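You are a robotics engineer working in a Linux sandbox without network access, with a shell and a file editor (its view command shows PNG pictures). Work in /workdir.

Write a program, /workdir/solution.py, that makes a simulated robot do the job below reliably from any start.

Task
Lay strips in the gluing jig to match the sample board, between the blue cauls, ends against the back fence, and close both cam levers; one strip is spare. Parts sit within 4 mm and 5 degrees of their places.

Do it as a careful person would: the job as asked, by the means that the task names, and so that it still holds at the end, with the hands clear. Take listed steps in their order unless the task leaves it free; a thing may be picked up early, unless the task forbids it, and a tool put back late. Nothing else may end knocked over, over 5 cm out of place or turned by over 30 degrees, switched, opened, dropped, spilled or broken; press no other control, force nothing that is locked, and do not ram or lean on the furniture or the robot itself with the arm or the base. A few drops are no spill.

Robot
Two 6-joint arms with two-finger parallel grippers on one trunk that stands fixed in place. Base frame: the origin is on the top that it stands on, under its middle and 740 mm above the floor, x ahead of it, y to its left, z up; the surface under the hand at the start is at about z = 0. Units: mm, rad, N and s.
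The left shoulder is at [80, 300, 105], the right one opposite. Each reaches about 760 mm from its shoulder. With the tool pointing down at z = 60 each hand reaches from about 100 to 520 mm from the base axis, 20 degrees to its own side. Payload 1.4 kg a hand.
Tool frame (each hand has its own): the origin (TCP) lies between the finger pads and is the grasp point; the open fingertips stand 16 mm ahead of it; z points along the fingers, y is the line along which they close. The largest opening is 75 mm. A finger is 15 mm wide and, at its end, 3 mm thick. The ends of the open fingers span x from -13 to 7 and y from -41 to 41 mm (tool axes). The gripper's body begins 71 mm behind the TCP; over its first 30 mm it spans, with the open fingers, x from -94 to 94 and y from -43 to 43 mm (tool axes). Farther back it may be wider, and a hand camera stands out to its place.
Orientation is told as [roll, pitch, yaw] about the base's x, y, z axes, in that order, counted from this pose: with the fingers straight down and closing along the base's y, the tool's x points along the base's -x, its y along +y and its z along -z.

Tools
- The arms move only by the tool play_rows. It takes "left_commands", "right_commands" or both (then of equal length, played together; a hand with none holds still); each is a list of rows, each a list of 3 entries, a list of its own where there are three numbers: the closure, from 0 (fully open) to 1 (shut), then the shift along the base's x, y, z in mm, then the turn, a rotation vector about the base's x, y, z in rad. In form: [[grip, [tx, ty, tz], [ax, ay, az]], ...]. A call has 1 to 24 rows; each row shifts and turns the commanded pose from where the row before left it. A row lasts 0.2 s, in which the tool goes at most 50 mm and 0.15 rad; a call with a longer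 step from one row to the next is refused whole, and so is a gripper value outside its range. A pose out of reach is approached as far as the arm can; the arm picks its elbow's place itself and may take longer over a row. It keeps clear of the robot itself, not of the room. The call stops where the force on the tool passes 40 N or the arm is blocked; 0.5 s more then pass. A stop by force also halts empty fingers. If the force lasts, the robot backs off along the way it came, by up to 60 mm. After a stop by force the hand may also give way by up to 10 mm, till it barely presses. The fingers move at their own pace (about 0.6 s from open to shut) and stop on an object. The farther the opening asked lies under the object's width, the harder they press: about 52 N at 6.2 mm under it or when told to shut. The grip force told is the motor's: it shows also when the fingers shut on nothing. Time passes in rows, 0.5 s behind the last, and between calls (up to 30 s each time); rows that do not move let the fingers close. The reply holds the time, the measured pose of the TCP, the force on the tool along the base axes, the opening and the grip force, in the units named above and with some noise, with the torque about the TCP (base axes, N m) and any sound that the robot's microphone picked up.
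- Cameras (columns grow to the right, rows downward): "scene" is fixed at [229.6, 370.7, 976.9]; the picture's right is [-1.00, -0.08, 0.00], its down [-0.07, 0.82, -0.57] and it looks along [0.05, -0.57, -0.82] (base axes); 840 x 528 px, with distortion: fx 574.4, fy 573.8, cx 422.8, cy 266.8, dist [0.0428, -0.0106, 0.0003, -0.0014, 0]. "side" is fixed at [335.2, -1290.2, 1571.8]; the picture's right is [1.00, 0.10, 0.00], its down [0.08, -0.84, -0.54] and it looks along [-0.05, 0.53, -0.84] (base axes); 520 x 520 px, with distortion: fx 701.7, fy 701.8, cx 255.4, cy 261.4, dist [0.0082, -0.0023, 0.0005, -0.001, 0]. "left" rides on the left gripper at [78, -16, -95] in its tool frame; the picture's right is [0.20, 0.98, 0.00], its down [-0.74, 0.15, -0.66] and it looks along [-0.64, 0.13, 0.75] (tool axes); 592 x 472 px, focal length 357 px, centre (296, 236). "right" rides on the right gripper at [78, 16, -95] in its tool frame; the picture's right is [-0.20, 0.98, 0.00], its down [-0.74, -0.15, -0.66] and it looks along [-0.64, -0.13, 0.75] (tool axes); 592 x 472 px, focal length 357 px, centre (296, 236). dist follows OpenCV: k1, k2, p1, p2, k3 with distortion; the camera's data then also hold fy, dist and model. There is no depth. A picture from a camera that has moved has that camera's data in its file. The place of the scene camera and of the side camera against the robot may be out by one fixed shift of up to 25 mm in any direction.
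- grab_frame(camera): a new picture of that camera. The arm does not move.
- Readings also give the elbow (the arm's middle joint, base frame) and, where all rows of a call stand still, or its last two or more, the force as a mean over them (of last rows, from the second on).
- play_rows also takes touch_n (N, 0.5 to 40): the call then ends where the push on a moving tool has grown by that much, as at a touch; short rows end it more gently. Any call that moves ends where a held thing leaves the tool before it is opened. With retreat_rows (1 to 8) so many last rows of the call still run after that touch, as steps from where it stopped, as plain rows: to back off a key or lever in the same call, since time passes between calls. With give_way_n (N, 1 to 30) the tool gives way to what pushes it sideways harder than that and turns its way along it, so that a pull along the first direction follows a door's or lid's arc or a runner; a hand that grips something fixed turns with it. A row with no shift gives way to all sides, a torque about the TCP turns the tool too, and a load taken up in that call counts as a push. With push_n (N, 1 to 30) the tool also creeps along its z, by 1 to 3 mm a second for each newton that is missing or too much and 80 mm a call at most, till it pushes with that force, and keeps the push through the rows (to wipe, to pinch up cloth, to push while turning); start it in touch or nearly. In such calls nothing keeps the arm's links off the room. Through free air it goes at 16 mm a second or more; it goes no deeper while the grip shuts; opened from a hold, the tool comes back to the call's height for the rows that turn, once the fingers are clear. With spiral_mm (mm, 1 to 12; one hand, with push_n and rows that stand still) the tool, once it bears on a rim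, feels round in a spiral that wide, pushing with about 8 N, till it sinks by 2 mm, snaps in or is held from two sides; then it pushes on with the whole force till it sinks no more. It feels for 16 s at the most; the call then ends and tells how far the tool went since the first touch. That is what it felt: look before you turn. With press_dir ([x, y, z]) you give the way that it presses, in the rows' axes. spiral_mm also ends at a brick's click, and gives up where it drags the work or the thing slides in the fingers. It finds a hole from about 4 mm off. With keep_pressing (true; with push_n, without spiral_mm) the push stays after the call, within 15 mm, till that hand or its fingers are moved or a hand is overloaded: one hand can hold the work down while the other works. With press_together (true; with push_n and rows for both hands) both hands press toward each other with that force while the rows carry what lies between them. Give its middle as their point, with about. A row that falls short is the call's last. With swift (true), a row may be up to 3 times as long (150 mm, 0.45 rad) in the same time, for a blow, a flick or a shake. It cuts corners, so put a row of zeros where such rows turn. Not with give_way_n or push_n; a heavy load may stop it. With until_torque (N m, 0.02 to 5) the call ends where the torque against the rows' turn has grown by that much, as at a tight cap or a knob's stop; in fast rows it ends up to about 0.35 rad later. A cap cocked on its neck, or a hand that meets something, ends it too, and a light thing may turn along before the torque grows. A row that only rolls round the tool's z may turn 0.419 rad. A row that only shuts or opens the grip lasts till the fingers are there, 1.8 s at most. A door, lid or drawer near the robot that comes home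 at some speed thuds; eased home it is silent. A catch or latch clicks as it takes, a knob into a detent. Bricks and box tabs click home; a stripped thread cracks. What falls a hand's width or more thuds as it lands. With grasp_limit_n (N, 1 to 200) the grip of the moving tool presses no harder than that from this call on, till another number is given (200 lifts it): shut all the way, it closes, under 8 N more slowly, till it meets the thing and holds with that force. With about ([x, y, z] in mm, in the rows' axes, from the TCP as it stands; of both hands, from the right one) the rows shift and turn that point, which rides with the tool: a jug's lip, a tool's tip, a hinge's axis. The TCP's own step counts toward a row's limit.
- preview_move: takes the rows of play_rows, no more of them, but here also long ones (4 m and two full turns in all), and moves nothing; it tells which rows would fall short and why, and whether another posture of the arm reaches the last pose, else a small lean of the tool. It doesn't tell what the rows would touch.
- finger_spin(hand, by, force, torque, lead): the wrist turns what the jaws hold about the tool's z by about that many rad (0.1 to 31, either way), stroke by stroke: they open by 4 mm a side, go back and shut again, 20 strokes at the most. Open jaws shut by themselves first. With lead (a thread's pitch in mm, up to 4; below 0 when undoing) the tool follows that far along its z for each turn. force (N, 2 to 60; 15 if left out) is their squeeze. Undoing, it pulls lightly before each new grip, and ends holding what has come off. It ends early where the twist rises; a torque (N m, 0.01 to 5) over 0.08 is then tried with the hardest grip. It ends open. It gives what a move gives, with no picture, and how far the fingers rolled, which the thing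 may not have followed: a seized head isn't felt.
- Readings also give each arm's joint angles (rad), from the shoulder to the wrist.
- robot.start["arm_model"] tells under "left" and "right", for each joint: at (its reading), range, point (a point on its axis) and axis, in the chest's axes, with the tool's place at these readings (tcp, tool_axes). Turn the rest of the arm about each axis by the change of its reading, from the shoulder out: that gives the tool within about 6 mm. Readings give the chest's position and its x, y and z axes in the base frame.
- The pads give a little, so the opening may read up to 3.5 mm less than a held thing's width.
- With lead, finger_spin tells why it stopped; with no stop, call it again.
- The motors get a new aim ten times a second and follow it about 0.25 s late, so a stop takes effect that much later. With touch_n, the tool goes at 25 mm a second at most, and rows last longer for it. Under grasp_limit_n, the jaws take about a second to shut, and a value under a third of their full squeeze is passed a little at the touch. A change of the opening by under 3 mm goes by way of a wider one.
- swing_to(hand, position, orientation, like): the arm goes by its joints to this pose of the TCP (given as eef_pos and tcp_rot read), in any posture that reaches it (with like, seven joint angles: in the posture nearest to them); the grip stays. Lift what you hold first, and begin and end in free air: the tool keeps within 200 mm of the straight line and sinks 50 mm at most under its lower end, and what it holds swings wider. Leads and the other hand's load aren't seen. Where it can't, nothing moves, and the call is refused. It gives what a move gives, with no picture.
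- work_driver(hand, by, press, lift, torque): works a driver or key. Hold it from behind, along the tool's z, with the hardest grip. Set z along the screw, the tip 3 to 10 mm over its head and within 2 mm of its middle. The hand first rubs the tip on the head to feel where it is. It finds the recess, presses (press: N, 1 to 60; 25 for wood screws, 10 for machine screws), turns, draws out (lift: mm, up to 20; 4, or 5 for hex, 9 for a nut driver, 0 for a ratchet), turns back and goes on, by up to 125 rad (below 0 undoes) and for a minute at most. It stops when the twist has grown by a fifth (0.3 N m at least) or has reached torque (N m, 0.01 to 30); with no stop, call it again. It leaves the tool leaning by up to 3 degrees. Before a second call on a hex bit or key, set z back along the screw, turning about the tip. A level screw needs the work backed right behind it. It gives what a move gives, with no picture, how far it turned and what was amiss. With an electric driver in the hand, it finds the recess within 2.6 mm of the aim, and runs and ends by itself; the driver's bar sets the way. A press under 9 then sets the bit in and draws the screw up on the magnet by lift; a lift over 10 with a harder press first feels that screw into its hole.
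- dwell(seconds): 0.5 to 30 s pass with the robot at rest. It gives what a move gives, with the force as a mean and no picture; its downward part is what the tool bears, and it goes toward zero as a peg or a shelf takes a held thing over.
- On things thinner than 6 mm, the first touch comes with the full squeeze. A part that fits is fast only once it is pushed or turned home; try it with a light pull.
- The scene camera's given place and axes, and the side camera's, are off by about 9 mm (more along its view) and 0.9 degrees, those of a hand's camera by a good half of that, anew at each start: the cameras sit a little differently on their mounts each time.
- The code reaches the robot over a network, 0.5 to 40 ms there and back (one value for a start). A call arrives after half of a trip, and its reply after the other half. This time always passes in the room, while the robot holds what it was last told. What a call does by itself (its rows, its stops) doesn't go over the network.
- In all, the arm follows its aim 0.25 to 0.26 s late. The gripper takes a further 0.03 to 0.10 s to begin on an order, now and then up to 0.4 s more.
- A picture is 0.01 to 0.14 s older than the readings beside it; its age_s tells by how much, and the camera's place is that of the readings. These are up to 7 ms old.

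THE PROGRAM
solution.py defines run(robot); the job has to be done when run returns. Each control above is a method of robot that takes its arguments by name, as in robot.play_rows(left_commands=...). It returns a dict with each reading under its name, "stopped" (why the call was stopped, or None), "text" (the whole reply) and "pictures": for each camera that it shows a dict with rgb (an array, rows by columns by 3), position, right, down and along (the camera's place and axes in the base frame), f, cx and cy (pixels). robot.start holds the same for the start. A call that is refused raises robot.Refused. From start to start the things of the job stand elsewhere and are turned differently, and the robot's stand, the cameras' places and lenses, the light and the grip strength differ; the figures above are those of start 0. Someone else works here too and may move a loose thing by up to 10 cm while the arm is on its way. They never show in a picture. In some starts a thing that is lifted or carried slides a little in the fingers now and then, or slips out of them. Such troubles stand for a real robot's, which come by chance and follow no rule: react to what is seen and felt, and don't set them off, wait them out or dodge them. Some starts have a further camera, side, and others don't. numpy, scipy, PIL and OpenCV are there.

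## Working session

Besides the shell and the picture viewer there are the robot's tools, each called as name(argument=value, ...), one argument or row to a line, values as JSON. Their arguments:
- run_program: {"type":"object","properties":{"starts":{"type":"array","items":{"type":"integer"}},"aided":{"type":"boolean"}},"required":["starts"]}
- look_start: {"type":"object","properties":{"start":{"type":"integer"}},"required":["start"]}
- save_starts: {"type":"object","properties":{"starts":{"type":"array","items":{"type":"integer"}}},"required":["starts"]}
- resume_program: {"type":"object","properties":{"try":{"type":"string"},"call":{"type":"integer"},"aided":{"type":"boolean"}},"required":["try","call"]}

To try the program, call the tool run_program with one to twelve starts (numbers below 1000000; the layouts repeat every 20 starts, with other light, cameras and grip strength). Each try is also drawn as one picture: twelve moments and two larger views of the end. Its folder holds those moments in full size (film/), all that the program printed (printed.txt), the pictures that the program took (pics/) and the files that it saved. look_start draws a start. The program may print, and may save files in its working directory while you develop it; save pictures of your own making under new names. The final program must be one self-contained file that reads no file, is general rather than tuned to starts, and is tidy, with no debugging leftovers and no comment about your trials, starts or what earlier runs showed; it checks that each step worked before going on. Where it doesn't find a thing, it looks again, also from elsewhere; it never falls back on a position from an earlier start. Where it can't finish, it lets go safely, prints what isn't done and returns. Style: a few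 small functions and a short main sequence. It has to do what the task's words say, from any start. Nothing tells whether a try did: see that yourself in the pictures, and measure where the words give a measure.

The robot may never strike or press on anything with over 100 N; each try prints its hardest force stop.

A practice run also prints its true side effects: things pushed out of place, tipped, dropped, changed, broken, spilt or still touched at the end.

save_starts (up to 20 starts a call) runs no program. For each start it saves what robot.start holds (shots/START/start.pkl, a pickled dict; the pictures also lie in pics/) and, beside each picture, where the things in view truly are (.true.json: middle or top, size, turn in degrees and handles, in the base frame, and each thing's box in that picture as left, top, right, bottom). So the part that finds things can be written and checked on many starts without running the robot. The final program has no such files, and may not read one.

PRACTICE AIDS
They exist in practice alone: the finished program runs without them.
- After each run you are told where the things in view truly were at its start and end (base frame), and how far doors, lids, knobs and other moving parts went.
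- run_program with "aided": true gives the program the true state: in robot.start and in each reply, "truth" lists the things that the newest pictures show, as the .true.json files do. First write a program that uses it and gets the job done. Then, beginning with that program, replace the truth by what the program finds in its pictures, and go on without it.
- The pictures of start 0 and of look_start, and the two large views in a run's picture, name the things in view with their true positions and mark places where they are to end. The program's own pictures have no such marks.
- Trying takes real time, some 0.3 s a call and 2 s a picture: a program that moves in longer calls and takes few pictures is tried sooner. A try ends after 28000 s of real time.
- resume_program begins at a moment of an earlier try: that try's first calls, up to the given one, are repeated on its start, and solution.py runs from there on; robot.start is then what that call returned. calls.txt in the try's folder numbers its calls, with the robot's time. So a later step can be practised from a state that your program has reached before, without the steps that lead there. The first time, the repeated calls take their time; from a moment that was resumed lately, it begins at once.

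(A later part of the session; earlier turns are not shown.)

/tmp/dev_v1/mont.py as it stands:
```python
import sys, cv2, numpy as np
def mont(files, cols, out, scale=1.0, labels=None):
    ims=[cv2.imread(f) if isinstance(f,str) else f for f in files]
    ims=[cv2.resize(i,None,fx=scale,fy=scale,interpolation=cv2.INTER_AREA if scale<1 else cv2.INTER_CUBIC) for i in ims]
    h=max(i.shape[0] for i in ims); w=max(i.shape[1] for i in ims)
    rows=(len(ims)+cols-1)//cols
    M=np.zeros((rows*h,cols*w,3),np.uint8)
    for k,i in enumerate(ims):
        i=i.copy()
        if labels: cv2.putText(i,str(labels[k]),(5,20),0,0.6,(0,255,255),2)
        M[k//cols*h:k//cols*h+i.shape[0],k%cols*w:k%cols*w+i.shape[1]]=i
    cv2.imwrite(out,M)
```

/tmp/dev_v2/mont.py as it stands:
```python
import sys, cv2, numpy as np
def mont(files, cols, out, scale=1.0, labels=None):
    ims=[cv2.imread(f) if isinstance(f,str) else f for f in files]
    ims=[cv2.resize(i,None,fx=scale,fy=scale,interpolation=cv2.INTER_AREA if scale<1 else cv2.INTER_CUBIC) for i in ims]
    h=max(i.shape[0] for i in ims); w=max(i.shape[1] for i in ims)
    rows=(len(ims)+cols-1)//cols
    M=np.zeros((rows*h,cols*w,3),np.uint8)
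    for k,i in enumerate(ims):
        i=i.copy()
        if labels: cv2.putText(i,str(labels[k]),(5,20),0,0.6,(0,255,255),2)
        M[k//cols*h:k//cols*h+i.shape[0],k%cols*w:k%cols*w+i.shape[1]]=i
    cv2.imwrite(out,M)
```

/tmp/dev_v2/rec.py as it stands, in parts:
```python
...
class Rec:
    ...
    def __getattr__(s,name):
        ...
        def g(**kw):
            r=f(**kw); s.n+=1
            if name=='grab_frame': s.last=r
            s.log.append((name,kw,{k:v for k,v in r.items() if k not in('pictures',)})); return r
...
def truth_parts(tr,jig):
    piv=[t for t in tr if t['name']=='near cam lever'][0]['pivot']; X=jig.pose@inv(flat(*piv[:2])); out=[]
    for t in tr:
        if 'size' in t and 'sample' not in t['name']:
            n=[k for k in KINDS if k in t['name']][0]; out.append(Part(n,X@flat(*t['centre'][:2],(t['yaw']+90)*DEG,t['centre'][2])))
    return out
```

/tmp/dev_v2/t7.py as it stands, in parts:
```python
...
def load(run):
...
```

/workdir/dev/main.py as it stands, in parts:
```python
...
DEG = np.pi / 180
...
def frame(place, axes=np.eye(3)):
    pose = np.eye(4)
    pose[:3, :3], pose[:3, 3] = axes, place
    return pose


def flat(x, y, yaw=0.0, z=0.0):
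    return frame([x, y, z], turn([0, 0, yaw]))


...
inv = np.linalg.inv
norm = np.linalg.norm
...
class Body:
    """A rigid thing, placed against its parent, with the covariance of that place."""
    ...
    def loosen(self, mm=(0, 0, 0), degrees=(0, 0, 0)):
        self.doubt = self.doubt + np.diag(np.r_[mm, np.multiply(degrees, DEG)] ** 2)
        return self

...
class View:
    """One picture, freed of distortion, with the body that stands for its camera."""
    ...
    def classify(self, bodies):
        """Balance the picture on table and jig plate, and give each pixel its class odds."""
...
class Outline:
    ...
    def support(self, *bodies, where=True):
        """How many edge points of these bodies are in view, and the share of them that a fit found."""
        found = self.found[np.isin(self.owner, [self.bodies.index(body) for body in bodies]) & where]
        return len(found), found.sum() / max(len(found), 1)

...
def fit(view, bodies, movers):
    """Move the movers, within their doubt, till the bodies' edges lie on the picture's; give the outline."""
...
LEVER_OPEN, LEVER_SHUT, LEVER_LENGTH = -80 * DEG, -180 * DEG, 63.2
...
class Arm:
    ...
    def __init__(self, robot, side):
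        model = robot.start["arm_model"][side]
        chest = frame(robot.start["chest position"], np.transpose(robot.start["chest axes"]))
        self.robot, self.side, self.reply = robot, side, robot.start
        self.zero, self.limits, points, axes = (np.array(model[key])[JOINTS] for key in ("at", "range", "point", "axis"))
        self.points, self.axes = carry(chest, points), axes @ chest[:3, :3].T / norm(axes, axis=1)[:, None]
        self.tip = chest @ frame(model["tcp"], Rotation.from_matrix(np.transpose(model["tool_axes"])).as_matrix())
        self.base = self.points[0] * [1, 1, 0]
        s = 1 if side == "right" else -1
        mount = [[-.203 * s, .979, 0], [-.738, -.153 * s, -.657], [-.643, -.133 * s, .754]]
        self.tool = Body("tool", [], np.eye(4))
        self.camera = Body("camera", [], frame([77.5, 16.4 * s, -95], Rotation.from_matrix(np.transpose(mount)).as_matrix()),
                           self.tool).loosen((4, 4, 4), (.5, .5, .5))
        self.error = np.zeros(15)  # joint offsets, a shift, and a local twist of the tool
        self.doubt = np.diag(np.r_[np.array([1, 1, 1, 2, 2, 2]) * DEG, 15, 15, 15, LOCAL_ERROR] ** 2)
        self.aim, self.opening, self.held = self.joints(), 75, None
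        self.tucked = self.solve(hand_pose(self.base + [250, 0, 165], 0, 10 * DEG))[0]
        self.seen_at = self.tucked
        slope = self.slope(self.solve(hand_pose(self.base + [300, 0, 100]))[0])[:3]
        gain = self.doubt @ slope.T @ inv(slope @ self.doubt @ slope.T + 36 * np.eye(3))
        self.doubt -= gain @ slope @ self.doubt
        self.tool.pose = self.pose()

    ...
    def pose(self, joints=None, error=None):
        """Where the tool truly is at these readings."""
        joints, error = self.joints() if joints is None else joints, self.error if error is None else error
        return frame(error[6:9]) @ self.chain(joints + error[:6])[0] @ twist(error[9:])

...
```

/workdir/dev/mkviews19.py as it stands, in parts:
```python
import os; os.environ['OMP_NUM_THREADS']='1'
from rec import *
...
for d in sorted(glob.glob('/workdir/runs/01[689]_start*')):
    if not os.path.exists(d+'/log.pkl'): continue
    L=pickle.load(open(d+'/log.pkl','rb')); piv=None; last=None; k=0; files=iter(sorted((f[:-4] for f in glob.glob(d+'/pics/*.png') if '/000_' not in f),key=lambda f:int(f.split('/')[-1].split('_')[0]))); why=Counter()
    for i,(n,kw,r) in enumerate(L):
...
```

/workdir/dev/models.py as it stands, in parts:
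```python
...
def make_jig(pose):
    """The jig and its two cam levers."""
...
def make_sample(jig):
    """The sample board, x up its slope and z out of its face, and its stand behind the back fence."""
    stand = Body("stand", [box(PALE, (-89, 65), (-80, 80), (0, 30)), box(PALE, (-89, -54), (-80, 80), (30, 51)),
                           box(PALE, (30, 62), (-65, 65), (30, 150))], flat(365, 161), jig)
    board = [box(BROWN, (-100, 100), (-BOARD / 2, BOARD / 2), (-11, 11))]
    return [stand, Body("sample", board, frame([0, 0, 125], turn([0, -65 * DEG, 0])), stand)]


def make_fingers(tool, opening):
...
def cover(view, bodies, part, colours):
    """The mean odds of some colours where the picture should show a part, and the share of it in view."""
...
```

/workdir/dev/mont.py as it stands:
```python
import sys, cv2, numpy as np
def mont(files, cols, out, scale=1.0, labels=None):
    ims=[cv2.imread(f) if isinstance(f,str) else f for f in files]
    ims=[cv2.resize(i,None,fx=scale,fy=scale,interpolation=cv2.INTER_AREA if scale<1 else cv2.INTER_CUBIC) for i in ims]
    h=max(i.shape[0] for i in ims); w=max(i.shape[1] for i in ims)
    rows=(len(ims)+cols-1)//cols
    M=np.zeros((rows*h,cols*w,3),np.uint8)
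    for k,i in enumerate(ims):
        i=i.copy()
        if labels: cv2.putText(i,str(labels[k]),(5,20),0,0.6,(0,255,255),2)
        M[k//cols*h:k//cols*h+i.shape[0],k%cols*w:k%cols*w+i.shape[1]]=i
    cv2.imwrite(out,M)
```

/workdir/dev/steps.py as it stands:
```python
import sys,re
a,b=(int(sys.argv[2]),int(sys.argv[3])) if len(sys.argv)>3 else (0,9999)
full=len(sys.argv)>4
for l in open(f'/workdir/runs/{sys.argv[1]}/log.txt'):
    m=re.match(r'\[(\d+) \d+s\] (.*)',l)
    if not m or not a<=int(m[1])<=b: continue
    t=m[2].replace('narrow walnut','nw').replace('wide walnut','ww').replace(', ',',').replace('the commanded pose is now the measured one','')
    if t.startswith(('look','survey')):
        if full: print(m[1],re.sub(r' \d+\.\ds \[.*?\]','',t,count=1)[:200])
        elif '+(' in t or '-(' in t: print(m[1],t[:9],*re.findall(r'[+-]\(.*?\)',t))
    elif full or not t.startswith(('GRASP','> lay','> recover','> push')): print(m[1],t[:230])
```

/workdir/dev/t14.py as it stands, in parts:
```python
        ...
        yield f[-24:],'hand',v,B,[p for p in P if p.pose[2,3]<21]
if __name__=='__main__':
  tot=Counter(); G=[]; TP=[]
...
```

run_program(
  starts=[1,3,7,14],
  aided=true,
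)

```text
start 1: the program ran to its end; ended at 1312 s after 631 calls; force stops 0; side effects: none; picture: runs/020_start1/film.png
truly, at the start (base frame, mm): blue caul middle [244.0, 59.0, 20.0], turned 21.0 degrees; wide walnut strip middle [286.0, -557.0, 11.0], turned -2.0 degrees; narrow maple strip middle [327.0, 78.0, 11.0], turned -6.0 degrees; narrow padauk strip middle [398.0, -590.0, 11.0], turned -3.0 degrees; narrow maple strip middle [512.0, 104.0, 11.0], turned -2.0 degrees; wide cherry strip middle [115.0, -56.0, 11.0], turned 2.0 degrees; narrow maple strip middle [144.0, -509.0, 11.0], turned -163.0 degrees; narrow padauk strip middle [452.0, 60.0, 11.0], turned 5.0 degrees; narrow maple strip middle [611.0, -457.0, 11.0], turned 3.0 degrees; wide walnut strip middle [383.0, 69.0, 11.0], turned 3.0 degrees; blue caul middle [457.0, -617.0, 20.0], turned -3.0 degrees; narrow walnut strip middle [335.0, -575.0, 11.0], turned 1.0 degrees; near cam lever middle [279.0, -380.0, 31.0], turned to 0.0 degrees (shut 0.0, open 100.0); far cam lever middle [389.0, -380.0, 31.0], turned to 0.0 degrees (shut 0.0, open 100.0)
truly, at the end (base frame, mm): blue caul middle [338.0, -100.0, 32.0], turned -90.0 degrees; wide walnut strip middle [339.0, -125.0, 23.0], turned 90.0 degrees; narrow maple strip middle [340.0, -148.0, 23.0], turned -90.0 degrees; narrow padauk strip middle [339.0, -164.0, 23.0], turned 90.0 degrees; narrow maple strip middle [340.0, -262.0, 23.0], turned -90.0 degrees; wide cherry strip middle [340.0, -205.0, 23.0], turned -90.0 degrees; narrow maple strip middle [340.0, -180.0, 23.0], turned -90.0 degrees; narrow padauk strip middle [340.0, -246.0, 23.0], turned -90.0 degrees; narrow maple strip middle [340.0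, -230.0, 23.0], turned -90.0 degrees; wide walnut strip middle [340.0, -285.0, 23.0], turned -90.0 degrees; blue caul middle [340.0, -310.0, 32.0], turned 90.0 degrees; near cam lever middle [275.0, -354.0, 31.0], turned to 100.0 degrees (shut 0.0, open 100.0); far cam lever middle [385.0, -354.0, 31.0], turned to 100.0 degrees (shut 0.0, open 100.0); narrow walnut strip middle [335.0, -575.0, 11.0], turned 1.0 degrees
truly, parts that move: near cam lever turns from 0 (shut) to 100 (open) degrees: 0 at the start, 0 to 100 on the way, 100 at the end; far cam lever turns from 0 (shut) to 100 (open) degrees: 0 at the start, 0 to 100 on the way, 100 at the end
setback: what the fingers closed on is 36 mm wide / setback: the right arm: stopped in row 8 (right hand): the held thing left the tool; the commanded pose is now the measured one / done
629 calls 1311s real 2393s
VERDICT OK -2,0 -1,0 0,0 -1,0 0,0 0,0 0,0 0,0 0,0 0,0 0,0 [100, 100]

start 3: the program ran to its end; ended at 1265 s after 586 calls; force stops 0; side effects: none; picture: runs/020_start3/film.png
truly, at the start (base frame, mm): blue caul middle [288.0, 126.0, 20.0], turned -178.0 degrees; wide walnut strip middle [278.0, -514.0, 11.0], turned -5.0 degrees; narrow maple strip middle [342.0, 122.0, 11.0], turned 4.0 degrees; narrow padauk strip middle [375.0, -572.0, 11.0], turned 2.0 degrees; narrow maple strip middle [601.0, 123.0, 11.0], turned 7.0 degrees; wide cherry strip middle [215.0, 130.0, 11.0], turned -15.0 degrees; narrow maple strip middle [126.0, -461.0, 11.0], turned -8.0 degrees; narrow padauk strip middle [467.0, 107.0, 11.0], turned 8.0 degrees; narrow maple strip middle [634.0, -418.0, 11.0], turned 11.0 degrees; wide walnut strip middle [396.0, 170.0, 11.0], turned -3.0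 degrees; blue caul middle [433.0, -503.0, 20.0], turned -1.0 degrees; narrow walnut strip middle [335.0, -525.0, 11.0], turned 1.0 degrees; near cam lever middle [279.0, -330.0, 31.0], turned to 0.0 degrees (shut 0.0, open 100.0); far cam lever middle [389.0, -330.0, 31.0], turned to 0.0 degrees (shut 0.0, open 100.0)
truly, at the end (base frame, mm): blue caul middle [288.0, 126.0, 20.0], turned -178.0 degrees; wide walnut strip middle [340.0, -75.0, 23.0], turned 90.0 degrees; narrow maple strip middle [339.0, -98.0, 23.0], turned -90.0 degrees; narrow padauk strip middle [340.0, -114.0, 23.0], turned 90.0 degrees; narrow maple strip middle [340.0, -180.0, 23.0], turned 90.0 degrees; wide cherry strip middle [340.0, -155.0, 23.0], turned -90.0 degrees; narrow maple strip middle [126.0, -461.0, 11.0], turned -8.0 degrees; narrow padauk strip middle [340.0, -196.0, 23.0], turned -90.0 degrees; narrow maple strip middle [340.0, -130.0, 23.0], turned -90.0 degrees; wide walnut strip middle [396.0, 170.0, 11.0], turned -3.0 degrees; blue caul middle [336.0, -50.0, 32.0], turned 90.0 degrees; near cam lever middle [279.0, -330.0, 31.0], turned to 0.0 degrees (shut 0.0, open 100.0); narrow walnut strip middle [335.0, -525.0, 11.0], turned 1.0 degrees; far cam lever middle [389.0, -330.0, 31.0], turned to 0.0 degrees (shut 0.0, open 100.0)
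truly, parts that move: near cam lever turns from 0 (shut) to 100 (open) degrees: 0 at the start, 0 to 0 on the way, 0 at the end; far cam lever turns from 0 (shut) to 100 (open) degrees: 0 at the start, 0 to 0 on the way, 0 at the end
not done: no maple was found
584 calls 1264s real 2277s
VERDICT FAIL -4,0 0,0 -1,0 0,0 0,0 0,0 0,0 0,0 0,32 0,160 -4,210 [0, 0]

start 7: the program ran to its end; ended at 2042 s after 693 calls; force stops 0; side effects: none; picture: runs/020_start7/film.png
truly, at the start (base frame, mm): blue caul middle [220.0, 68.0, 20.0], turned -17.0 degrees; wide walnut strip middle [226.0, -602.0, 11.0], turned -2.0 degrees; narrow maple strip middle [294.0, 110.0, 11.0], turned 4.0 degrees; narrow padauk strip middle [325.0, -552.0, 11.0], turned 3.0 degrees; narrow maple strip middle [554.0, 10.0, 11.0], turned -149.0 degrees; wide cherry strip middle [107.0, 69.0, 11.0], turned 14.0 degrees; narrow maple strip middle [106.0, -575.0, 11.0], turned -9.0 degrees; narrow padauk strip middle [409.0, 91.0, 11.0], turned 0.0 degrees; narrow maple strip middle [545.0, -438.0, 11.0], turned 149.0 degrees; wide walnut strip middle [341.0, 80.0, 11.0], turned 0.0 degrees; blue caul middle [415.0, -559.0, 20.0], turned 2.0 degrees; narrow walnut strip middle [285.0, -575.0, 11.0], turned 1.0 degrees; near cam lever middle [229.0, -380.0, 31.0], turned to 0.0 degrees (shut 0.0, open 100.0); far cam lever middle [339.0, -380.0, 31.0], turned to 0.0 degrees (shut 0.0, open 100.0)
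truly, at the end (base frame, mm): blue caul middle [290.0, -100.0, 32.0], turned -90.0 degrees; wide walnut strip middle [290.0, -285.0, 23.0], turned 90.0 degrees; narrow maple strip middle [290.0, -148.0, 23.0], turned -90.0 degrees; narrow padauk strip middle [290.0, -164.0, 23.0], turned 90.0 degrees; narrow maple strip middle [290.0, -262.0, 23.0], turned -90.0 degrees; wide cherry strip middle [290.0, -205.0, 23.0], turned -90.0 degrees; narrow maple strip middle [290.0, -180.0, 23.0], turned 90.0 degrees; narrow padauk strip middle [290.0, -246.0, 23.0], turned -90.0 degrees; narrow maple strip middle [290.0, -230.0, 23.0], turned -90.0 degrees; wide walnut strip middle [290.0, -125.0, 23.0], turned -90.0 degrees; blue caul middle [290.0, -310.0, 32.0], turned 90.0 degrees; near cam lever middle [225.0, -354.0, 31.0], turned to 99.0 degrees (shut 0.0, open 100.0); far cam lever middle [335.0, -354.0, 31.0], turned to 100.0 degrees (shut 0.0, open 100.0); narrow walnut strip middle [285.0, -575.0, 11.0], turned 1.0 degrees; striped sample board middle [603.0, -205.0, 125.0], turned -90.0 degrees
truly, parts that move: near cam lever turns from 0 (shut) to 100 (open) degrees: 0 at the start, 0 to 99 on the way, 99 at the end; far cam lever turns from 0 (shut) to 100 (open) degrees: 0 at the start, 0 to 100 on the way, 100 at the end
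herry isn't where it was / setback: the cherry isn't where it was / setback: the cherry isn't where it was / setback: the cherry isn't where it was / setback: the cherry isn't where it was / setback: the cherry isn't where it was / setback: the cherry isn't where it was / setback: the cherry isn't where it was / setback: the cherry isn't where it was / setback: the cherry isn't where it was / done
691 calls 2042s real 3731s
VERDICT OK 0,0 0,0 0,0 0,0 0,0 0,0 0,0 0,0 0,0 0,0 0,0 [99, 100]

start 14: the program ran to its end; ended at 1003 s after 502 calls; force stops 0; side effects: none; picture: runs/020_start14/film.png
truly, at the start (base frame, mm): blue caul middle [239.0, 625.0, 20.0], turned 3.0 degrees; wide walnut strip middle [237.0, -50.0, 11.0], turned 2.0 degrees; narrow maple strip middle [285.0, 625.0, 11.0], turned 1.0 degrees; narrow padauk strip middle [361.0, -39.0, 11.0], turned -6.0 degrees; narrow maple strip middle [479.0, 573.0, 11.0], turned 179.0 degrees; wide cherry strip middle [65.0, 490.0, 11.0], turned -37.0 degrees; narrow maple strip middle [113.0, -24.0, 11.0], turned -3.0 degrees; narrow padauk strip middle [393.0, 603.0, 11.0], turned -1.0 degrees; narrow maple strip middle [407.0, -18.0, 11.0], turned -1.0 degrees; wide walnut strip middle [339.0, 615.0, 11.0], turned 4.0 degrees; blue caul middle [501.0, 38.0, 20.0], turned 4.0 degrees; far cam lever middle [339.0, 170.0, 31.0], turned to 0.0 degrees (shut 0.0, open 100.0); striped sample board middle [603.0, 345.0, 125.0], turned -90.0 degrees; near cam lever middle [229.0, 170.0, 31.0], turned to 0.0 degrees (shut 0.0, open 100.0); narrow walnut strip middle [285.0, -25.0, 11.0], turned 1.0 degrees
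truly, at the end (base frame, mm): blue caul middle [290.0, 450.0, 32.0], turned -90.0 degrees; wide walnut strip middle [290.0, 265.0, 23.0], turned 90.0 degrees; narrow maple strip middle [289.0, 402.0, 23.0], turned -90.0 degrees; narrow padauk strip middle [290.0, 304.0, 23.0], turned 90.0 degrees; narrow maple strip middle [290.0, 370.0, 23.0], turned 90.0 degrees; wide cherry strip middle [289.0, 345.0, 23.0], turned -90.0 degrees; narrow maple strip middle [290.0, 288.0, 23.0], turned 90.0 degrees; narrow padauk strip middle [290.0, 386.0, 23.0], turned -90.0 degrees; narrow maple strip middle [290.0, 320.0, 23.0], turned 90.0 degrees; wide walnut strip middle [290.0, 425.0, 23.0], turned -90.0 degrees; blue caul middle [290.0, 240.0, 32.0], turned 90.0 degrees; near cam lever middle [225.0, 196.0, 31.0], turned to 100.0 degrees (shut 0.0, open 100.0); far cam lever middle [335.0, 196.0, 31.0], turned to 100.0 degrees (shut 0.0, open 100.0); striped sample board middle [603.0, 345.0, 125.0], turned -90.0 degrees; narrow walnut strip middle [285.0, -25.0, 11.0], turned 1.0 degrees
truly, parts that move: far cam lever turns from 0 (shut) to 100 (open) degrees: 0 at the start, 0 to 100 on the way, 100 at the end; near cam lever turns from 0 (shut) to 100 (open) degrees: 0 at the start, 0 to 100 on the way, 100 at the end
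done
500 calls 1003s real 1872s
VERDICT OK 0,0 0,0 -1,0 0,0 0,0 -1,0 0,0 0,0 0,0 0,0 0,0 [100, 100]
```

```bash
cd /workdir/dev; tail -1 /tmp/m.txt; grep -c FALSE /tmp/m.txt; python3 steps.py 020_start3 | cut -c1-420 | tail -60
```

```text
Counter({'t': 505.0458212829997, 'hit': 205, 'miss': 122, 'off': 18, 'false': 3})
3
12 survey o0 +(padauk [386,-573,11] 93) +(ww [386,166,11] 89) +(padauk [459,105,11] 100) +(caul [279,120,20] 94) +(nw [344,-527,11] 93) +(caul [442,-502,20] 90) +(ww [286,-517,11] 86) +(maple [641,-413,11] 103) +(maple [334,119,11] 95) +(maple [592,123,11] 99)
13 survey o0 +(cherry [206,124,11] 77)
16 > pick right caul [442,-502,20] 90
26 SHORT 16
46 RELOC caul [-19.   0.   0.   0.   0.  -1.]
46 > drag right caul [317,-52,32] 1[22.  1.  0.]
60 RELOC caul [-13.   0.   0.   0.   0.  -0.]
60 > drag right caul [324,-52,32] 1[15.  0.  0.]
73 > drag right caul [326,-52,32] 1[13.  0.  0.]
85 > drag right caul [328,-52,32] 1[11.  0.  0.]
97 > drag right caul [328,-52,32] 1[11.  0.  0.]
109 > pick right ww [284,-518,11] 87
142 > pick right maple [331,121,11] 95
178 > pick right padauk [386,-574,11] 94
192 SHORT 19
215 RELOC padauk [-24.   0.   0.   0.   0.  -0.]
215 > drag right padauk [312,-117,23] 1[29.  1.  0.]
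230 > drag right padauk [331,-116,23] 1[9. 0. 0.]
243 > drag right padauk [333,-116,23] 1[7. 0. 0.]
256 > pick right maple [636,-410,11] 103
295 > pick right cherry [205,126,11] 77
329 > pick left maple [592,126,11] 98
349 > set_aside 
364 > pick right maple [196,128,11] -76
382 SHORT 18
401 RELOC maple [-21.  -0.   0.   0.   0.   0.]
401 > drag right maple [315,-183,23] 1[27.  1.  0.]
416 RELOC maple [-4.  0.  0.  0.  0. -0.]
416 > drag right maple [333,-182,23] 1[10.  0.  0.]
430 > pick right padauk [460,106,11] 99
470 > hunt 
509 > hunt 
518 STRAY 15.6s maple [368,-131,45] 2  [0.0,0.0,1.0] seen 0 | 
549 > hunt 
558 STRAY 14.8s maple [338,-132,46] 2  [-0.0,0.01,1.0] seen 0 | 
582 PRINT not done: no maple was found
```

```bash
cd /workdir/dev && python3 steps.py 020_start7 | cut -c1-200 | sed -n 1,50p
```

```text
13 survey o0 +(padauk [311,-542,11] 94) +(maple [531,-427,11] 59) +(padauk [395,98,11] 90) +(caul [401,-549,20] 92) +(ww [328,86,11] 90) +(cherry [85,72,11] 113) +(maple [90,-563,11] 81) +(nw [270,-56
15 survey o0 +(caul [199,59,20] 74) +(cherry [93,81,11] 105) +(maple [541,22,11] 121)
16 > pick right caul [199,59,20] 74
26 SHORT 7
31 RELOC caul [-4. -0.  1.  0. -1. -0.]
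36 RELOC caul [13.  0.  0.  0.  0.  0.]
45 > drag right caul [268,-89,32] -0[11. -0.  0.]
59 > pick right ww [327,91,11] 90
61 look o015 +(maple [279,122,11] 94)
95 > pick right maple [279,122,11] 94
121 > drag right ww [274,-114,23] -0[ 7. -0.  0.]
144 > pick right padauk [311,-542,11] 94
159 SHORT 15
178 RELOC padauk [-21.   0.   0.   0.   0.   0.]
178 > drag right padauk [252,-153,23] -0[28. -0.  0.]
194 > pick right maple [88,-567,11] 81
199 RELOC maple [-156.    6.    0.    0.    0.   -0.]
199 PRINT setback: the maple isn't where it was
200 > hunt 
202 STRAY 5.1s maple [156,-584,11] 81  [0.0,0.0,1.0] seen 1 | *maple[-0.6,2.9,0.0,-0.5]
204 STRAY 11.1s maple [156,-586,11] 82  [0.0,0.0,1.0] seen 2 | *maple[-2.6,2.8,0.0,-0.2]
204 > pick right maple [156,-586,11] 82
235 > pick right cherry [92,81,11] 104
239 PRINT setback: the cherry isn't where it was
240 > hunt 
250 PRINT setback: the right arm: a pose is out of reach
250 > pick right cherry [92,81,11] 104
254 look o057 -(cherry [92,83,11] 107)
254 PRINT setback: the cherry isn't where it was
255 > hunt 
257 STRAY 4.5s cherry [92,81,11] 104  [0.0,0.0,1.0] seen 1 | *cherry[1.4,1.6,-0.0,0.5]
260 STRAY 9.6s cherry [92,83,11] 104  [0.0,0.0,1.0] seen 2 | *cherry[3.1,0.8,0.0,0.2]
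260 > pick right cherry [92,83,11] 104
264 look o061 -(cherry [91,83,11] 106)
264 PRINT setback: the cherry isn't where it was
265 > hunt 
267 STRAY 4.5s cherry [92,81,11] 104  [0.0,0.0,1.0] seen 1 | *cherry[1.6,1.3,-0.0,0.5]
270 STRAY 9.9s cherry [93,83,11] 104  [0.0,0.0,1.0] seen 2 | *cherry[3.4,0.7,0.0,0.2]
270 > pick right cherry [93,83,11] 104
274 look o065 -(cherry [92,83,11] 107)
274 PRINT setback: the cherry isn't where it was
275 > hunt 
277 STRAY 4.6s cherry [92,81,11] 104  [0.0,0.0,1.0] seen 1 | *cherry[1.3,1.8,-0.0,0.5]
280 STRAY 9.1s cherry [92,84,11] 104  [0.0,0.0,1.0] seen 2 | *cherry[3.8,0.9,0.0,0.2]
280 > pick right cherry [92,84,11] 104
284 look o069 -(cherry [93,84,11] 107)
284 PRINT setback: the cherry isn't where it was
285 > hunt 
287 STRAY 4.5s cherry [92,81,11] 104  [0.0,0.0,1.0] seen 1 | *cherry[1.6,1.6,0.0,0.4]
290 STRAY 8.1s cherry [92,83,11] 104  [0.0,0.0,1.0] seen 2 | *cherry[3.5,1.0,-0.0,0.2]
```

```bash
cd /workdir/dev && python3 steps.py 020_start7 235 265 f | cut -c1-160; python3 steps.py 020_start3 462 505 f | cut -c1-100; python3 -c "
from mont import mont
R='../runs/020_start7/'
mont([R+'o0%d.jpg'%k for k in (56,57,58,61)],2,'/workdir/view/a.png',0.9)"
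```

```text
235 look o050 [1227.0,0.79] | *maple[1.0,-0.4,0.0,-0.0]
235 > pick right cherry [92,81,11] 104
237 look o051 [179.0,0.73] | *cherry[1.0,0.1,0.0,2.5]
239 look o052 [198.0,0.73] | *cherry[0.2,-1.1,0.0,3.5]
239 PRINT setback: the cherry isn't where it was
239 > recover 
240 > hunt 
242 look o053 [222.0,0.8] | 
245 look o054 [441.0,0.8] | 
248 look o055 [187.0,0.82] | 
250 PRINT setback: the right arm: a pose is out of reach
250 > recover 
250 > pick right cherry [92,81,11] 104
252 look o056 [127.0,0.35] | *cherry[1.0,0.5,0.0,2.3]
254 look o057 [131.0,0.32] -(cherry [92,83,11] 107) |  MISS cherry[107,69,11]
254 PRINT setback: the cherry isn't where it was
254 > recover 
255 > hunt 
257 look o058 [22.0,0.72] | 
257 STRAY 4.5s cherry [92,81,11] 104  [0.0,0.0,1.0] seen 1 | *cherry[1.4,1.6,-0.0,0.5]
260 look o059 [369.0,0.84] | 
260 STRAY 9.6s cherry [92,83,11] 104  [0.0,0.0,1.0] seen 2 | *cherry[3.1,0.8,0.0,0.2]
260 > pick right cherry [92,83,11] 104
262 look o060 [180.0,0.71] | *cherry[2.6,3.4,0.0,0.8]
264 look o061 [133.0,0.35] -(cherry [91,83,11] 106) | 
264 PRINT setback: the cherry isn't where it was
264 > recover 
265 > hunt 
464 look o088 [1205.0,0.79] | *padauk[-0.7,0.1,0.0,-0.1]
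466 survey o089 2.1s scene  | *padauk[-0.7,-0.0,0.0,0.0]
467 survey o090 1.8s side  | *padauk[-0.7,-0.0,0.0,0.0]
469 survey o091 1.8s scene  | *padauk[-0.7,-0.0,0.0,0.0]
470 survey o092 1.3s side  | *padauk[-0.7,-0.0,0.0,0.0]
470 > hunt 
473 look o093 [1298.0,0.76] | *padauk[-0.7,-0.0,0.0,0.0]
475 look o094 [1379.0,0.77] | *padauk[-0.7,-0.0,0.0,0.0]
477 look o095 [1515.0,0.77] | *padauk[-0.7,-0.0,0.0,0.0]
479 look o096 [1101.0,0.78] | *padauk[-0.7,-0.0,0.0,0.0]
481 look o097 [1146.0,0.79] | *padauk[-0.7,-0.0,0.0,0.0]
483 look o098 [1105.0,0.83] | *padauk[-0.7,-0.0,0.0,0.0]
485 look o099 [0.0,0.0] | *padauk[-0.7,-0.0,0.0,0.0]
487 look o100 [157.0,0.83] | *padauk[-0.7,-0.0,0.0,0.0]
489 look o101 [460.0,0.79] | *padauk[-0.7,-0.0,0.0,0.0]
491 look o102 [1159.0,0.72] | *padauk[-0.7,-0.0,0.0,0.0]
493 look o103 [1423.0,0.79] | *padauk[-0.7,-0.0,0.0,0.0]
495 look o104 [1001.0,0.84] | *padauk[-0.7,-0.0,0.0,0.0]
498 look o105 [1041.0,0.77] | *padauk[-0.7,-0.0,0.0,0.0]
500 look o106 [1166.0,0.79] | *padauk[-0.7,-0.0,0.0,0.0]
502 look o107 [170.0,0.86] | *padauk[-0.7,-0.0,0.0,0.0]
505 survey o108 2.2s scene  | *padauk[-0.7,-0.0,0.0,0.0]
```

View /workdir/view/a.png

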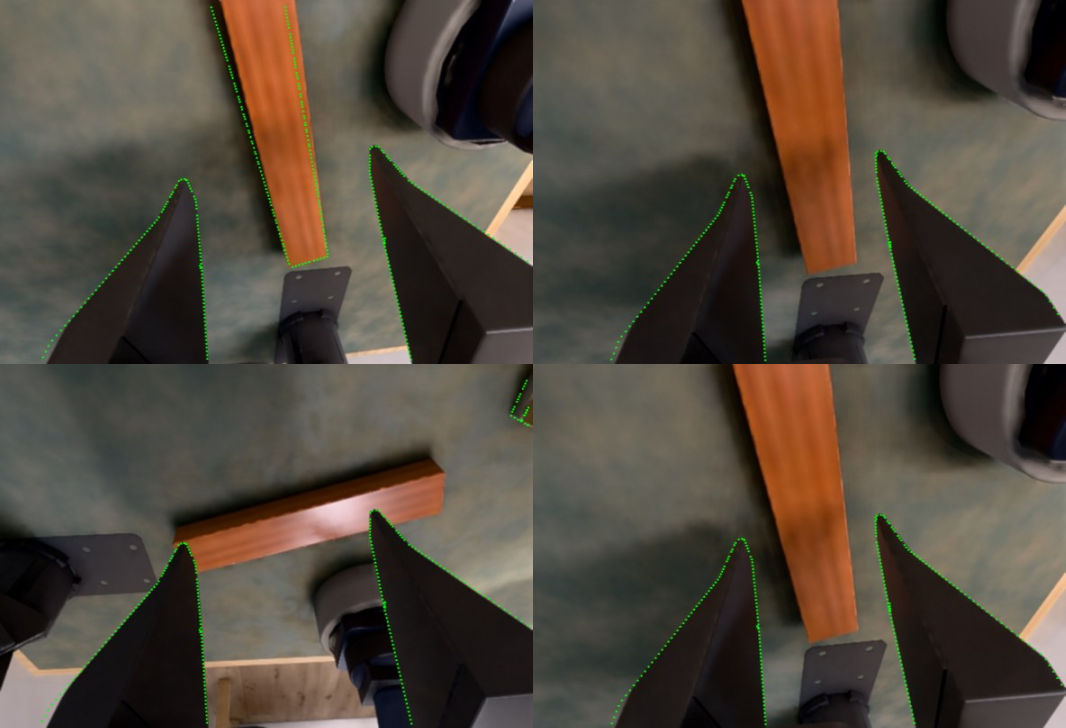

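save_starts(
  starts=[100,101,102,103,104,105,106,107,108,109,110,111,112,113,114,115,116,117,118,119],
)

```text
shots/100: start.pkl, pics/000_scene.true.json, pics/000_right.true.json, pics/000_left.true.json, pics/000_side.true.json
shots/101: start.pkl, pics/000_scene.true.json, pics/000_right.true.json, pics/000_left.true.json, pics/000_side.true.json
shots/102: start.pkl, pics/000_scene.true.json, pics/000_right.true.json, pics/000_left.true.json, pics/000_side.true.json
shots/103: start.pkl, pics/000_scene.true.json, pics/000_right.true.json, pics/000_left.true.json, pics/000_side.true.json
shots/104: start.pkl, pics/000_scene.true.json, pics/000_right.true.json, pics/000_left.true.json, pics/000_side.true.json
shots/105: start.pkl, pics/000_scene.true.json, pics/000_right.true.json, pics/000_left.true.json, pics/000_side.true.json
shots/106: start.pkl, pics/000_scene.true.json, pics/000_right.true.json, pics/000_left.true.json, pics/000_side.true.json
shots/107: start.pkl, pics/000_scene.true.json, pics/000_right.true.json, pics/000_left.true.json, pics/000_side.true.json
shots/108: start.pkl, pics/000_scene.true.json, pics/000_right.true.json, pics/000_left.true.json, pics/000_side.true.json
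shots/109: start.pkl, pics/000_scene.true.json, pics/000_right.true.json, pics/000_left.true.json, pics/000_side.true.json
shots/110: start.pkl, pics/000_scene.true.json, pics/000_right.true.json, pics/000_left.true.json, pics/000_side.true.json
shots/111: start.pkl, pics/000_scene.true.json, pics/000_right.true.json, pics/000_left.true.json, pics/000_side.true.json
shots/112: start.pkl, pics/000_scene.true.json, pics/000_right.true.json, pics/000_left.true.json, pics/000_side.true.json
shots/113: start.pkl, pics/000_scene.true.json, pics/000_right.true.json, pics/000_left.true.json, pics/000_side.true.json
shots/114: start.pkl, pics/000_scene.true.json, pics/000_right.true.json, pics/000_left.true.json, pics/000_side.true.json
shots/115: start.pkl, pics/000_scene.true.json, pics/000_right.true.json, pics/000_left.true.json, pics/000_side.true.json
shots/116: start.pkl, pics/000_scene.true.json, pics/000_right.true.json, pics/000_left.true.json, pics/000_side.true.json
shots/117: start.pkl, pics/000_scene.true.json, pics/000_right.true.json, pics/000_left.true.json, pics/000_side.true.json
shots/118: start.pkl, pics/000_scene.true.json, pics/000_right.true.json, pics/000_left.true.json, pics/000_side.true.json
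shots/119: start.pkl, pics/000_scene.true.json, pics/000_right.true.json, pics/000_left.true.json, pics/000_side.true.json
```

save_starts(
  starts=[120,121,122,123,124,125,126,127,128,129,130,131,132,133,134,135,136,137,138,139],
)

```text
shots/120: start.pkl, pics/000_scene.true.json, pics/000_right.true.json, pics/000_left.true.json, pics/000_side.true.json
shots/121: start.pkl, pics/000_scene.true.json, pics/000_right.true.json, pics/000_left.true.json, pics/000_side.true.json
shots/122: start.pkl, pics/000_scene.true.json, pics/000_right.true.json, pics/000_left.true.json, pics/000_side.true.json
shots/123: start.pkl, pics/000_scene.true.json, pics/000_right.true.json, pics/000_left.true.json, pics/000_side.true.json
shots/124: start.pkl, pics/000_scene.true.json, pics/000_right.true.json, pics/000_left.true.json, pics/000_side.true.json
shots/125: start.pkl, pics/000_scene.true.json, pics/000_right.true.json, pics/000_left.true.json, pics/000_side.true.json
shots/126: start.pkl, pics/000_scene.true.json, pics/000_right.true.json, pics/000_left.true.json, pics/000_side.true.json
shots/127: start.pkl, pics/000_scene.true.json, pics/000_right.true.json, pics/000_left.true.json, pics/000_side.true.json
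shots/128: start.pkl, pics/000_scene.true.json, pics/000_right.true.json, pics/000_left.true.json, pics/000_side.true.json
shots/129: start.pkl, pics/000_scene.true.json, pics/000_right.true.json, pics/000_left.true.json, pics/000_side.true.json
shots/130: start.pkl, pics/000_scene.true.json, pics/000_right.true.json, pics/000_left.true.json, pics/000_side.true.json
shots/131: start.pkl, pics/000_scene.true.json, pics/000_right.true.json, pics/000_left.true.json, pics/000_side.true.json
shots/132: start.pkl, pics/000_scene.true.json, pics/000_right.true.json, pics/000_left.true.json, pics/000_side.true.json
shots/133: start.pkl, pics/000_scene.true.json, pics/000_right.true.json, pics/000_left.true.json, pics/000_side.true.json
shots/134: start.pkl, pics/000_scene.true.json, pics/000_right.true.json, pics/000_left.true.json, pics/000_side.true.json
shots/135: start.pkl, pics/000_scene.true.json, pics/000_right.true.json, pics/000_left.true.json, pics/000_side.true.json
shots/136: start.pkl, pics/000_scene.true.json, pics/000_right.true.json, pics/000_left.true.json, pics/000_side.true.json
shots/137: start.pkl, pics/000_scene.true.json, pics/000_right.true.json, pics/000_left.true.json, pics/000_side.true.json
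shots/138: start.pkl, pics/000_scene.true.json, pics/000_right.true.json, pics/000_left.true.json, pics/000_side.true.json
shots/139: start.pkl, pics/000_scene.true.json, pics/000_right.true.json, pics/000_left.true.json, pics/000_side.true.json
```

```bash
cd /workdir/dev && python3 -c "
from mont import mont
R='../runs/020_start3/'
mont([R+'o0%d.jpg'%k for k in (89,90,91,92)],2,'/workdir/view/a.png',0.8)
mont([R+'o%03d.jpg'%k for k in (99,100,101,102)],2,'/workdir/view/b.png',0.7)"; ls ../shots/100 ../shots/100/pics; python3 -c "
import json;print(json.dumps(json.load(open('/workdir/shots/100/pics/000_right.true.json')))[:900])"
```

```text
../shots/100:
pics
start.pkl

../shots/100/pics:
000_left.json
000_left.png
000_left.true.json
000_right.json
000_right.png
000_right.true.json
000_scene.json
000_scene.png
000_scene.true.json
000_side.json
000_side.png
000_side.true.json
{"time_s": 0.0, "things": [{"name": "blue caul", "centre": [277.0, 19.0, 20.0], "size": [20.0, 200.0, 40.0], "yaw": -5.0, "tilt": 0, "foot_top_z": [0.0, 40.0]}, {"name": "wide walnut strip", "centre": [279.0, -656.0, 11.0], "size": [30.0, 200.0, 22.0], "yaw": 2.0, "tilt": 0, "foot_top_z": [0.0, 22.0], "box": [211, 197, 457, 277]}, {"name": "narrow maple strip", "centre": [341.0, 13.0, 11.0], "size": [16.0, 200.0, 22.0], "yaw": 2.0, "tilt": 0, "foot_top_z": [0.0, 22.0]}, {"name": "narrow padauk strip", "centre": [381.0, -635.0, 11.0], "size": [16.0, 200.0, 22.0], "yaw": 179.0, "tilt": 0, "foot_top_z": [0.0, 22.0], "box": [247, 299, 426, 337]}, {"name": "narrow maple strip", "centre": [584.0, -38.0, 11.0], "size": [16.0, 200.0, 22.0], "yaw": -8.0, "tilt": 0, "foot_top_z": [0.0, 22.0]}, {"name": "wide cherry strip", "centre": [150.0, -34.0, 11.0], "size": [34.0, 200.0, 22.0], "yaw": -16.0, 
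```

View /workdir/view/a.png

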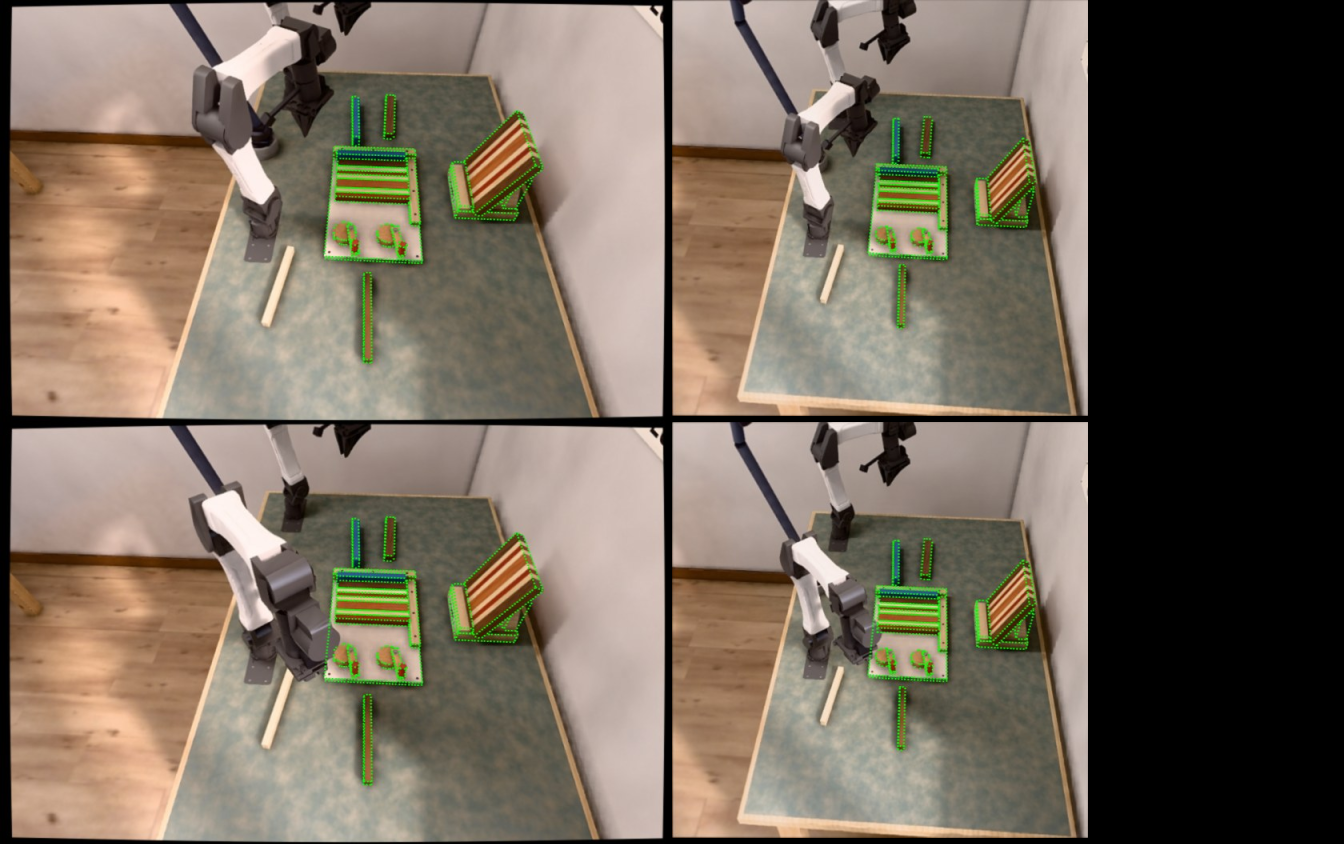

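```bash
cd /workdir/dev && cat > mkset.py <<'EOF'
"""registers saved pictures against the truth -> set_*.pkl"""
import os; os.environ['OMP_NUM_THREADS']='1'
from rec import *
import json,glob,sys
from PIL import Image
def mount(cam):
    s=1 if cam=='right' else -1
    return frame([77.5,16.4*s,-95],Rotation.from_matrix(np.transpose([[-.203*s,.979,0],[-.738,-.153*s,-.657],[-.643,-.133*s,.754]])).as_matrix())
def load(f):
    pic=json.load(open(f+'.json')); pic['rgb']=np.array(Image.open(f+'.png'))[:,:,:3]
    if f.endswith(('left','right')): pic['rgb']=pic['rgb'][:405]
    return pic
def scene(rec,pose=None):
    f,cp,piv,T,width,lev=rec; cam=f.split('_')[-1]; pic=load(f)
    if cp is None: cp=frame(pic['position'],Rotation.from_matrix(np.transpose([pic[k] for k in('right','down','along')])).as_matrix())
    c=Body('c',[],cp); v=View(pic,c); B=make_jig(flat(*piv[:2])); 
    for l,a in zip(B[1:],lev): l.pose=flat(*l.pose[:2,3],LEVER_OPEN-a*DEG)
    B+=make_sample(B[0]); P=truth_parts(T+[dict(name='near cam lever',pivot=piv)],B[0])
    v.hand=cam in('left','right')
    if v.hand: B.append(make_fingers(Body('t',[],inv(mount(cam)),c),width))
    return v,B,P
def register(rec):
    v,B,P=scene(rec); c=v.camera
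    if v.hand and max([cover0(v,B+P,p) for p in P]+[0])<.3: return None
    v.classify(B+P)
    for mm,dg in((9,3),(4,1.5),(2,.7)) if v.hand else ((18,1.2),(6,.4)): c.doubt*=0; o=fit(v,B+P,[c.loosen([mm]*3,[dg]*3)])
    n,sh=o.support(*[b for b in B+P if b.name!='fingers'])
    return (rec[0],c.pose,*rec[2:]),n,sh
def cover0(v,A,p):
    v.odds=np.zeros((1,1,1)); return cover(v,A,p,[])[1]
def uniq(T):
    U=[]
    for t in T:
        if 'size' in t and 'sample' not in t['name'] and all(norm(np.subtract(t['centre'],u['centre']))>1 for u in U): U.append(t)
    return U
if __name__=='__main__':
  out=[]
  if sys.argv[1]=='shots':
    for d in sorted(glob.glob('/workdir/shots/*')):
        if os.path.exists('set_shots.pkl') and 0: continue
        fs=[f[:-4] for f in glob.glob(d+'/pics/000_*.png')]; T=sum([json.load(open(f+'.true.json'))['things'] for f in fs],[])
        piv=[t['pivot'] for t in T if t['name']=='near cam lever']
        if not piv: print('nopiv',d); continue
        for f in fs:
            r=register((f,None,piv[0],uniq(T),75,(0,0)))
            if r: out.append(r)
        print(d,[(r[0][0][-5:],r[1],round(r[2],2)) for r in out[-4:] if d+'/' in r[0][0]],flush=True)
  else:
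    for d in sorted(glob.glob('/workdir/runs/0[12][0689]_start*')):
        if not os.path.exists(d+'/log.pkl') or d.split('/')[-1]<'016': continue
        L=pickle.load(open(d+'/log.pkl','rb')); piv=None; last=None; C=[]
        files=iter(sorted((f[:-4] for f in glob.glob(d+'/pics/*.png') if '/000_' not in f),key=lambda f:int(f.split('/')[-1].split('_')[0])))
        for n,kw,r in L:
            for t in r.get('truth') or []:
                if t['name']=='near cam lever': piv=t['pivot']
            if n!='grab_frame': last=r; continue
            cam=kw['camera']; f=next(files,None)
            if f is None: break
            if cam in('scene','side') or piv is None or last is None: continue
            T=r['truth']
            if any(t.get('tilt',0)>2 for t in T if 'sample' not in t['name']) or any(t.get('now',0)>6 for t in T): continue
            C.append((f,None,piv,uniq(T),last[cam+'_width'],(0,0)))
        C=[c for c in C if c[4]>38][:40]+[c for c in C if c[4]<=38][2::5][:8]
        R=[r for r in map(register,C) if r]; out+=R
        print(d,len(R),np.percentile([r[2] for r in R],[0,10,50]),flush=True)
  pickle.dump(out,open(f'set_{sys.argv[1]}.pkl','wb'))
EOF
(python3 mkset.py runs > /tmp/runs.txt 2>&1 &); python3 mkset.py shots > /tmp/shots.txt 2>&1; tail -3 /tmp/shots.txt; cat /tmp/runs.txt
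```

```text
/workdir/shots/7 [('scene', 1309, np.float64(0.76)), ('right', 596, np.float64(0.75)), ('_side', 1098, np.float64(0.72))]
/workdir/shots/8 [('scene', 1257, np.float64(0.7)), ('_side', 1033, np.float64(0.65))]
/workdir/shots/9 [('scene', 1172, np.float64(0.71)), ('_left', 232, np.float64(0.85)), ('right', 455, np.float64(0.78)), ('_side', 1336, np.float64(0.68))]
/workdir/runs/016_start0 25 [0.4 0.7 0.7]
/workdir/runs/016_start1 38 [0.6 0.7 0.7]
/workdir/runs/016_start2 33 [0.5 0.5 0.6]
/workdir/runs/016_start6 47 [0.6 0.6 0.7]
```

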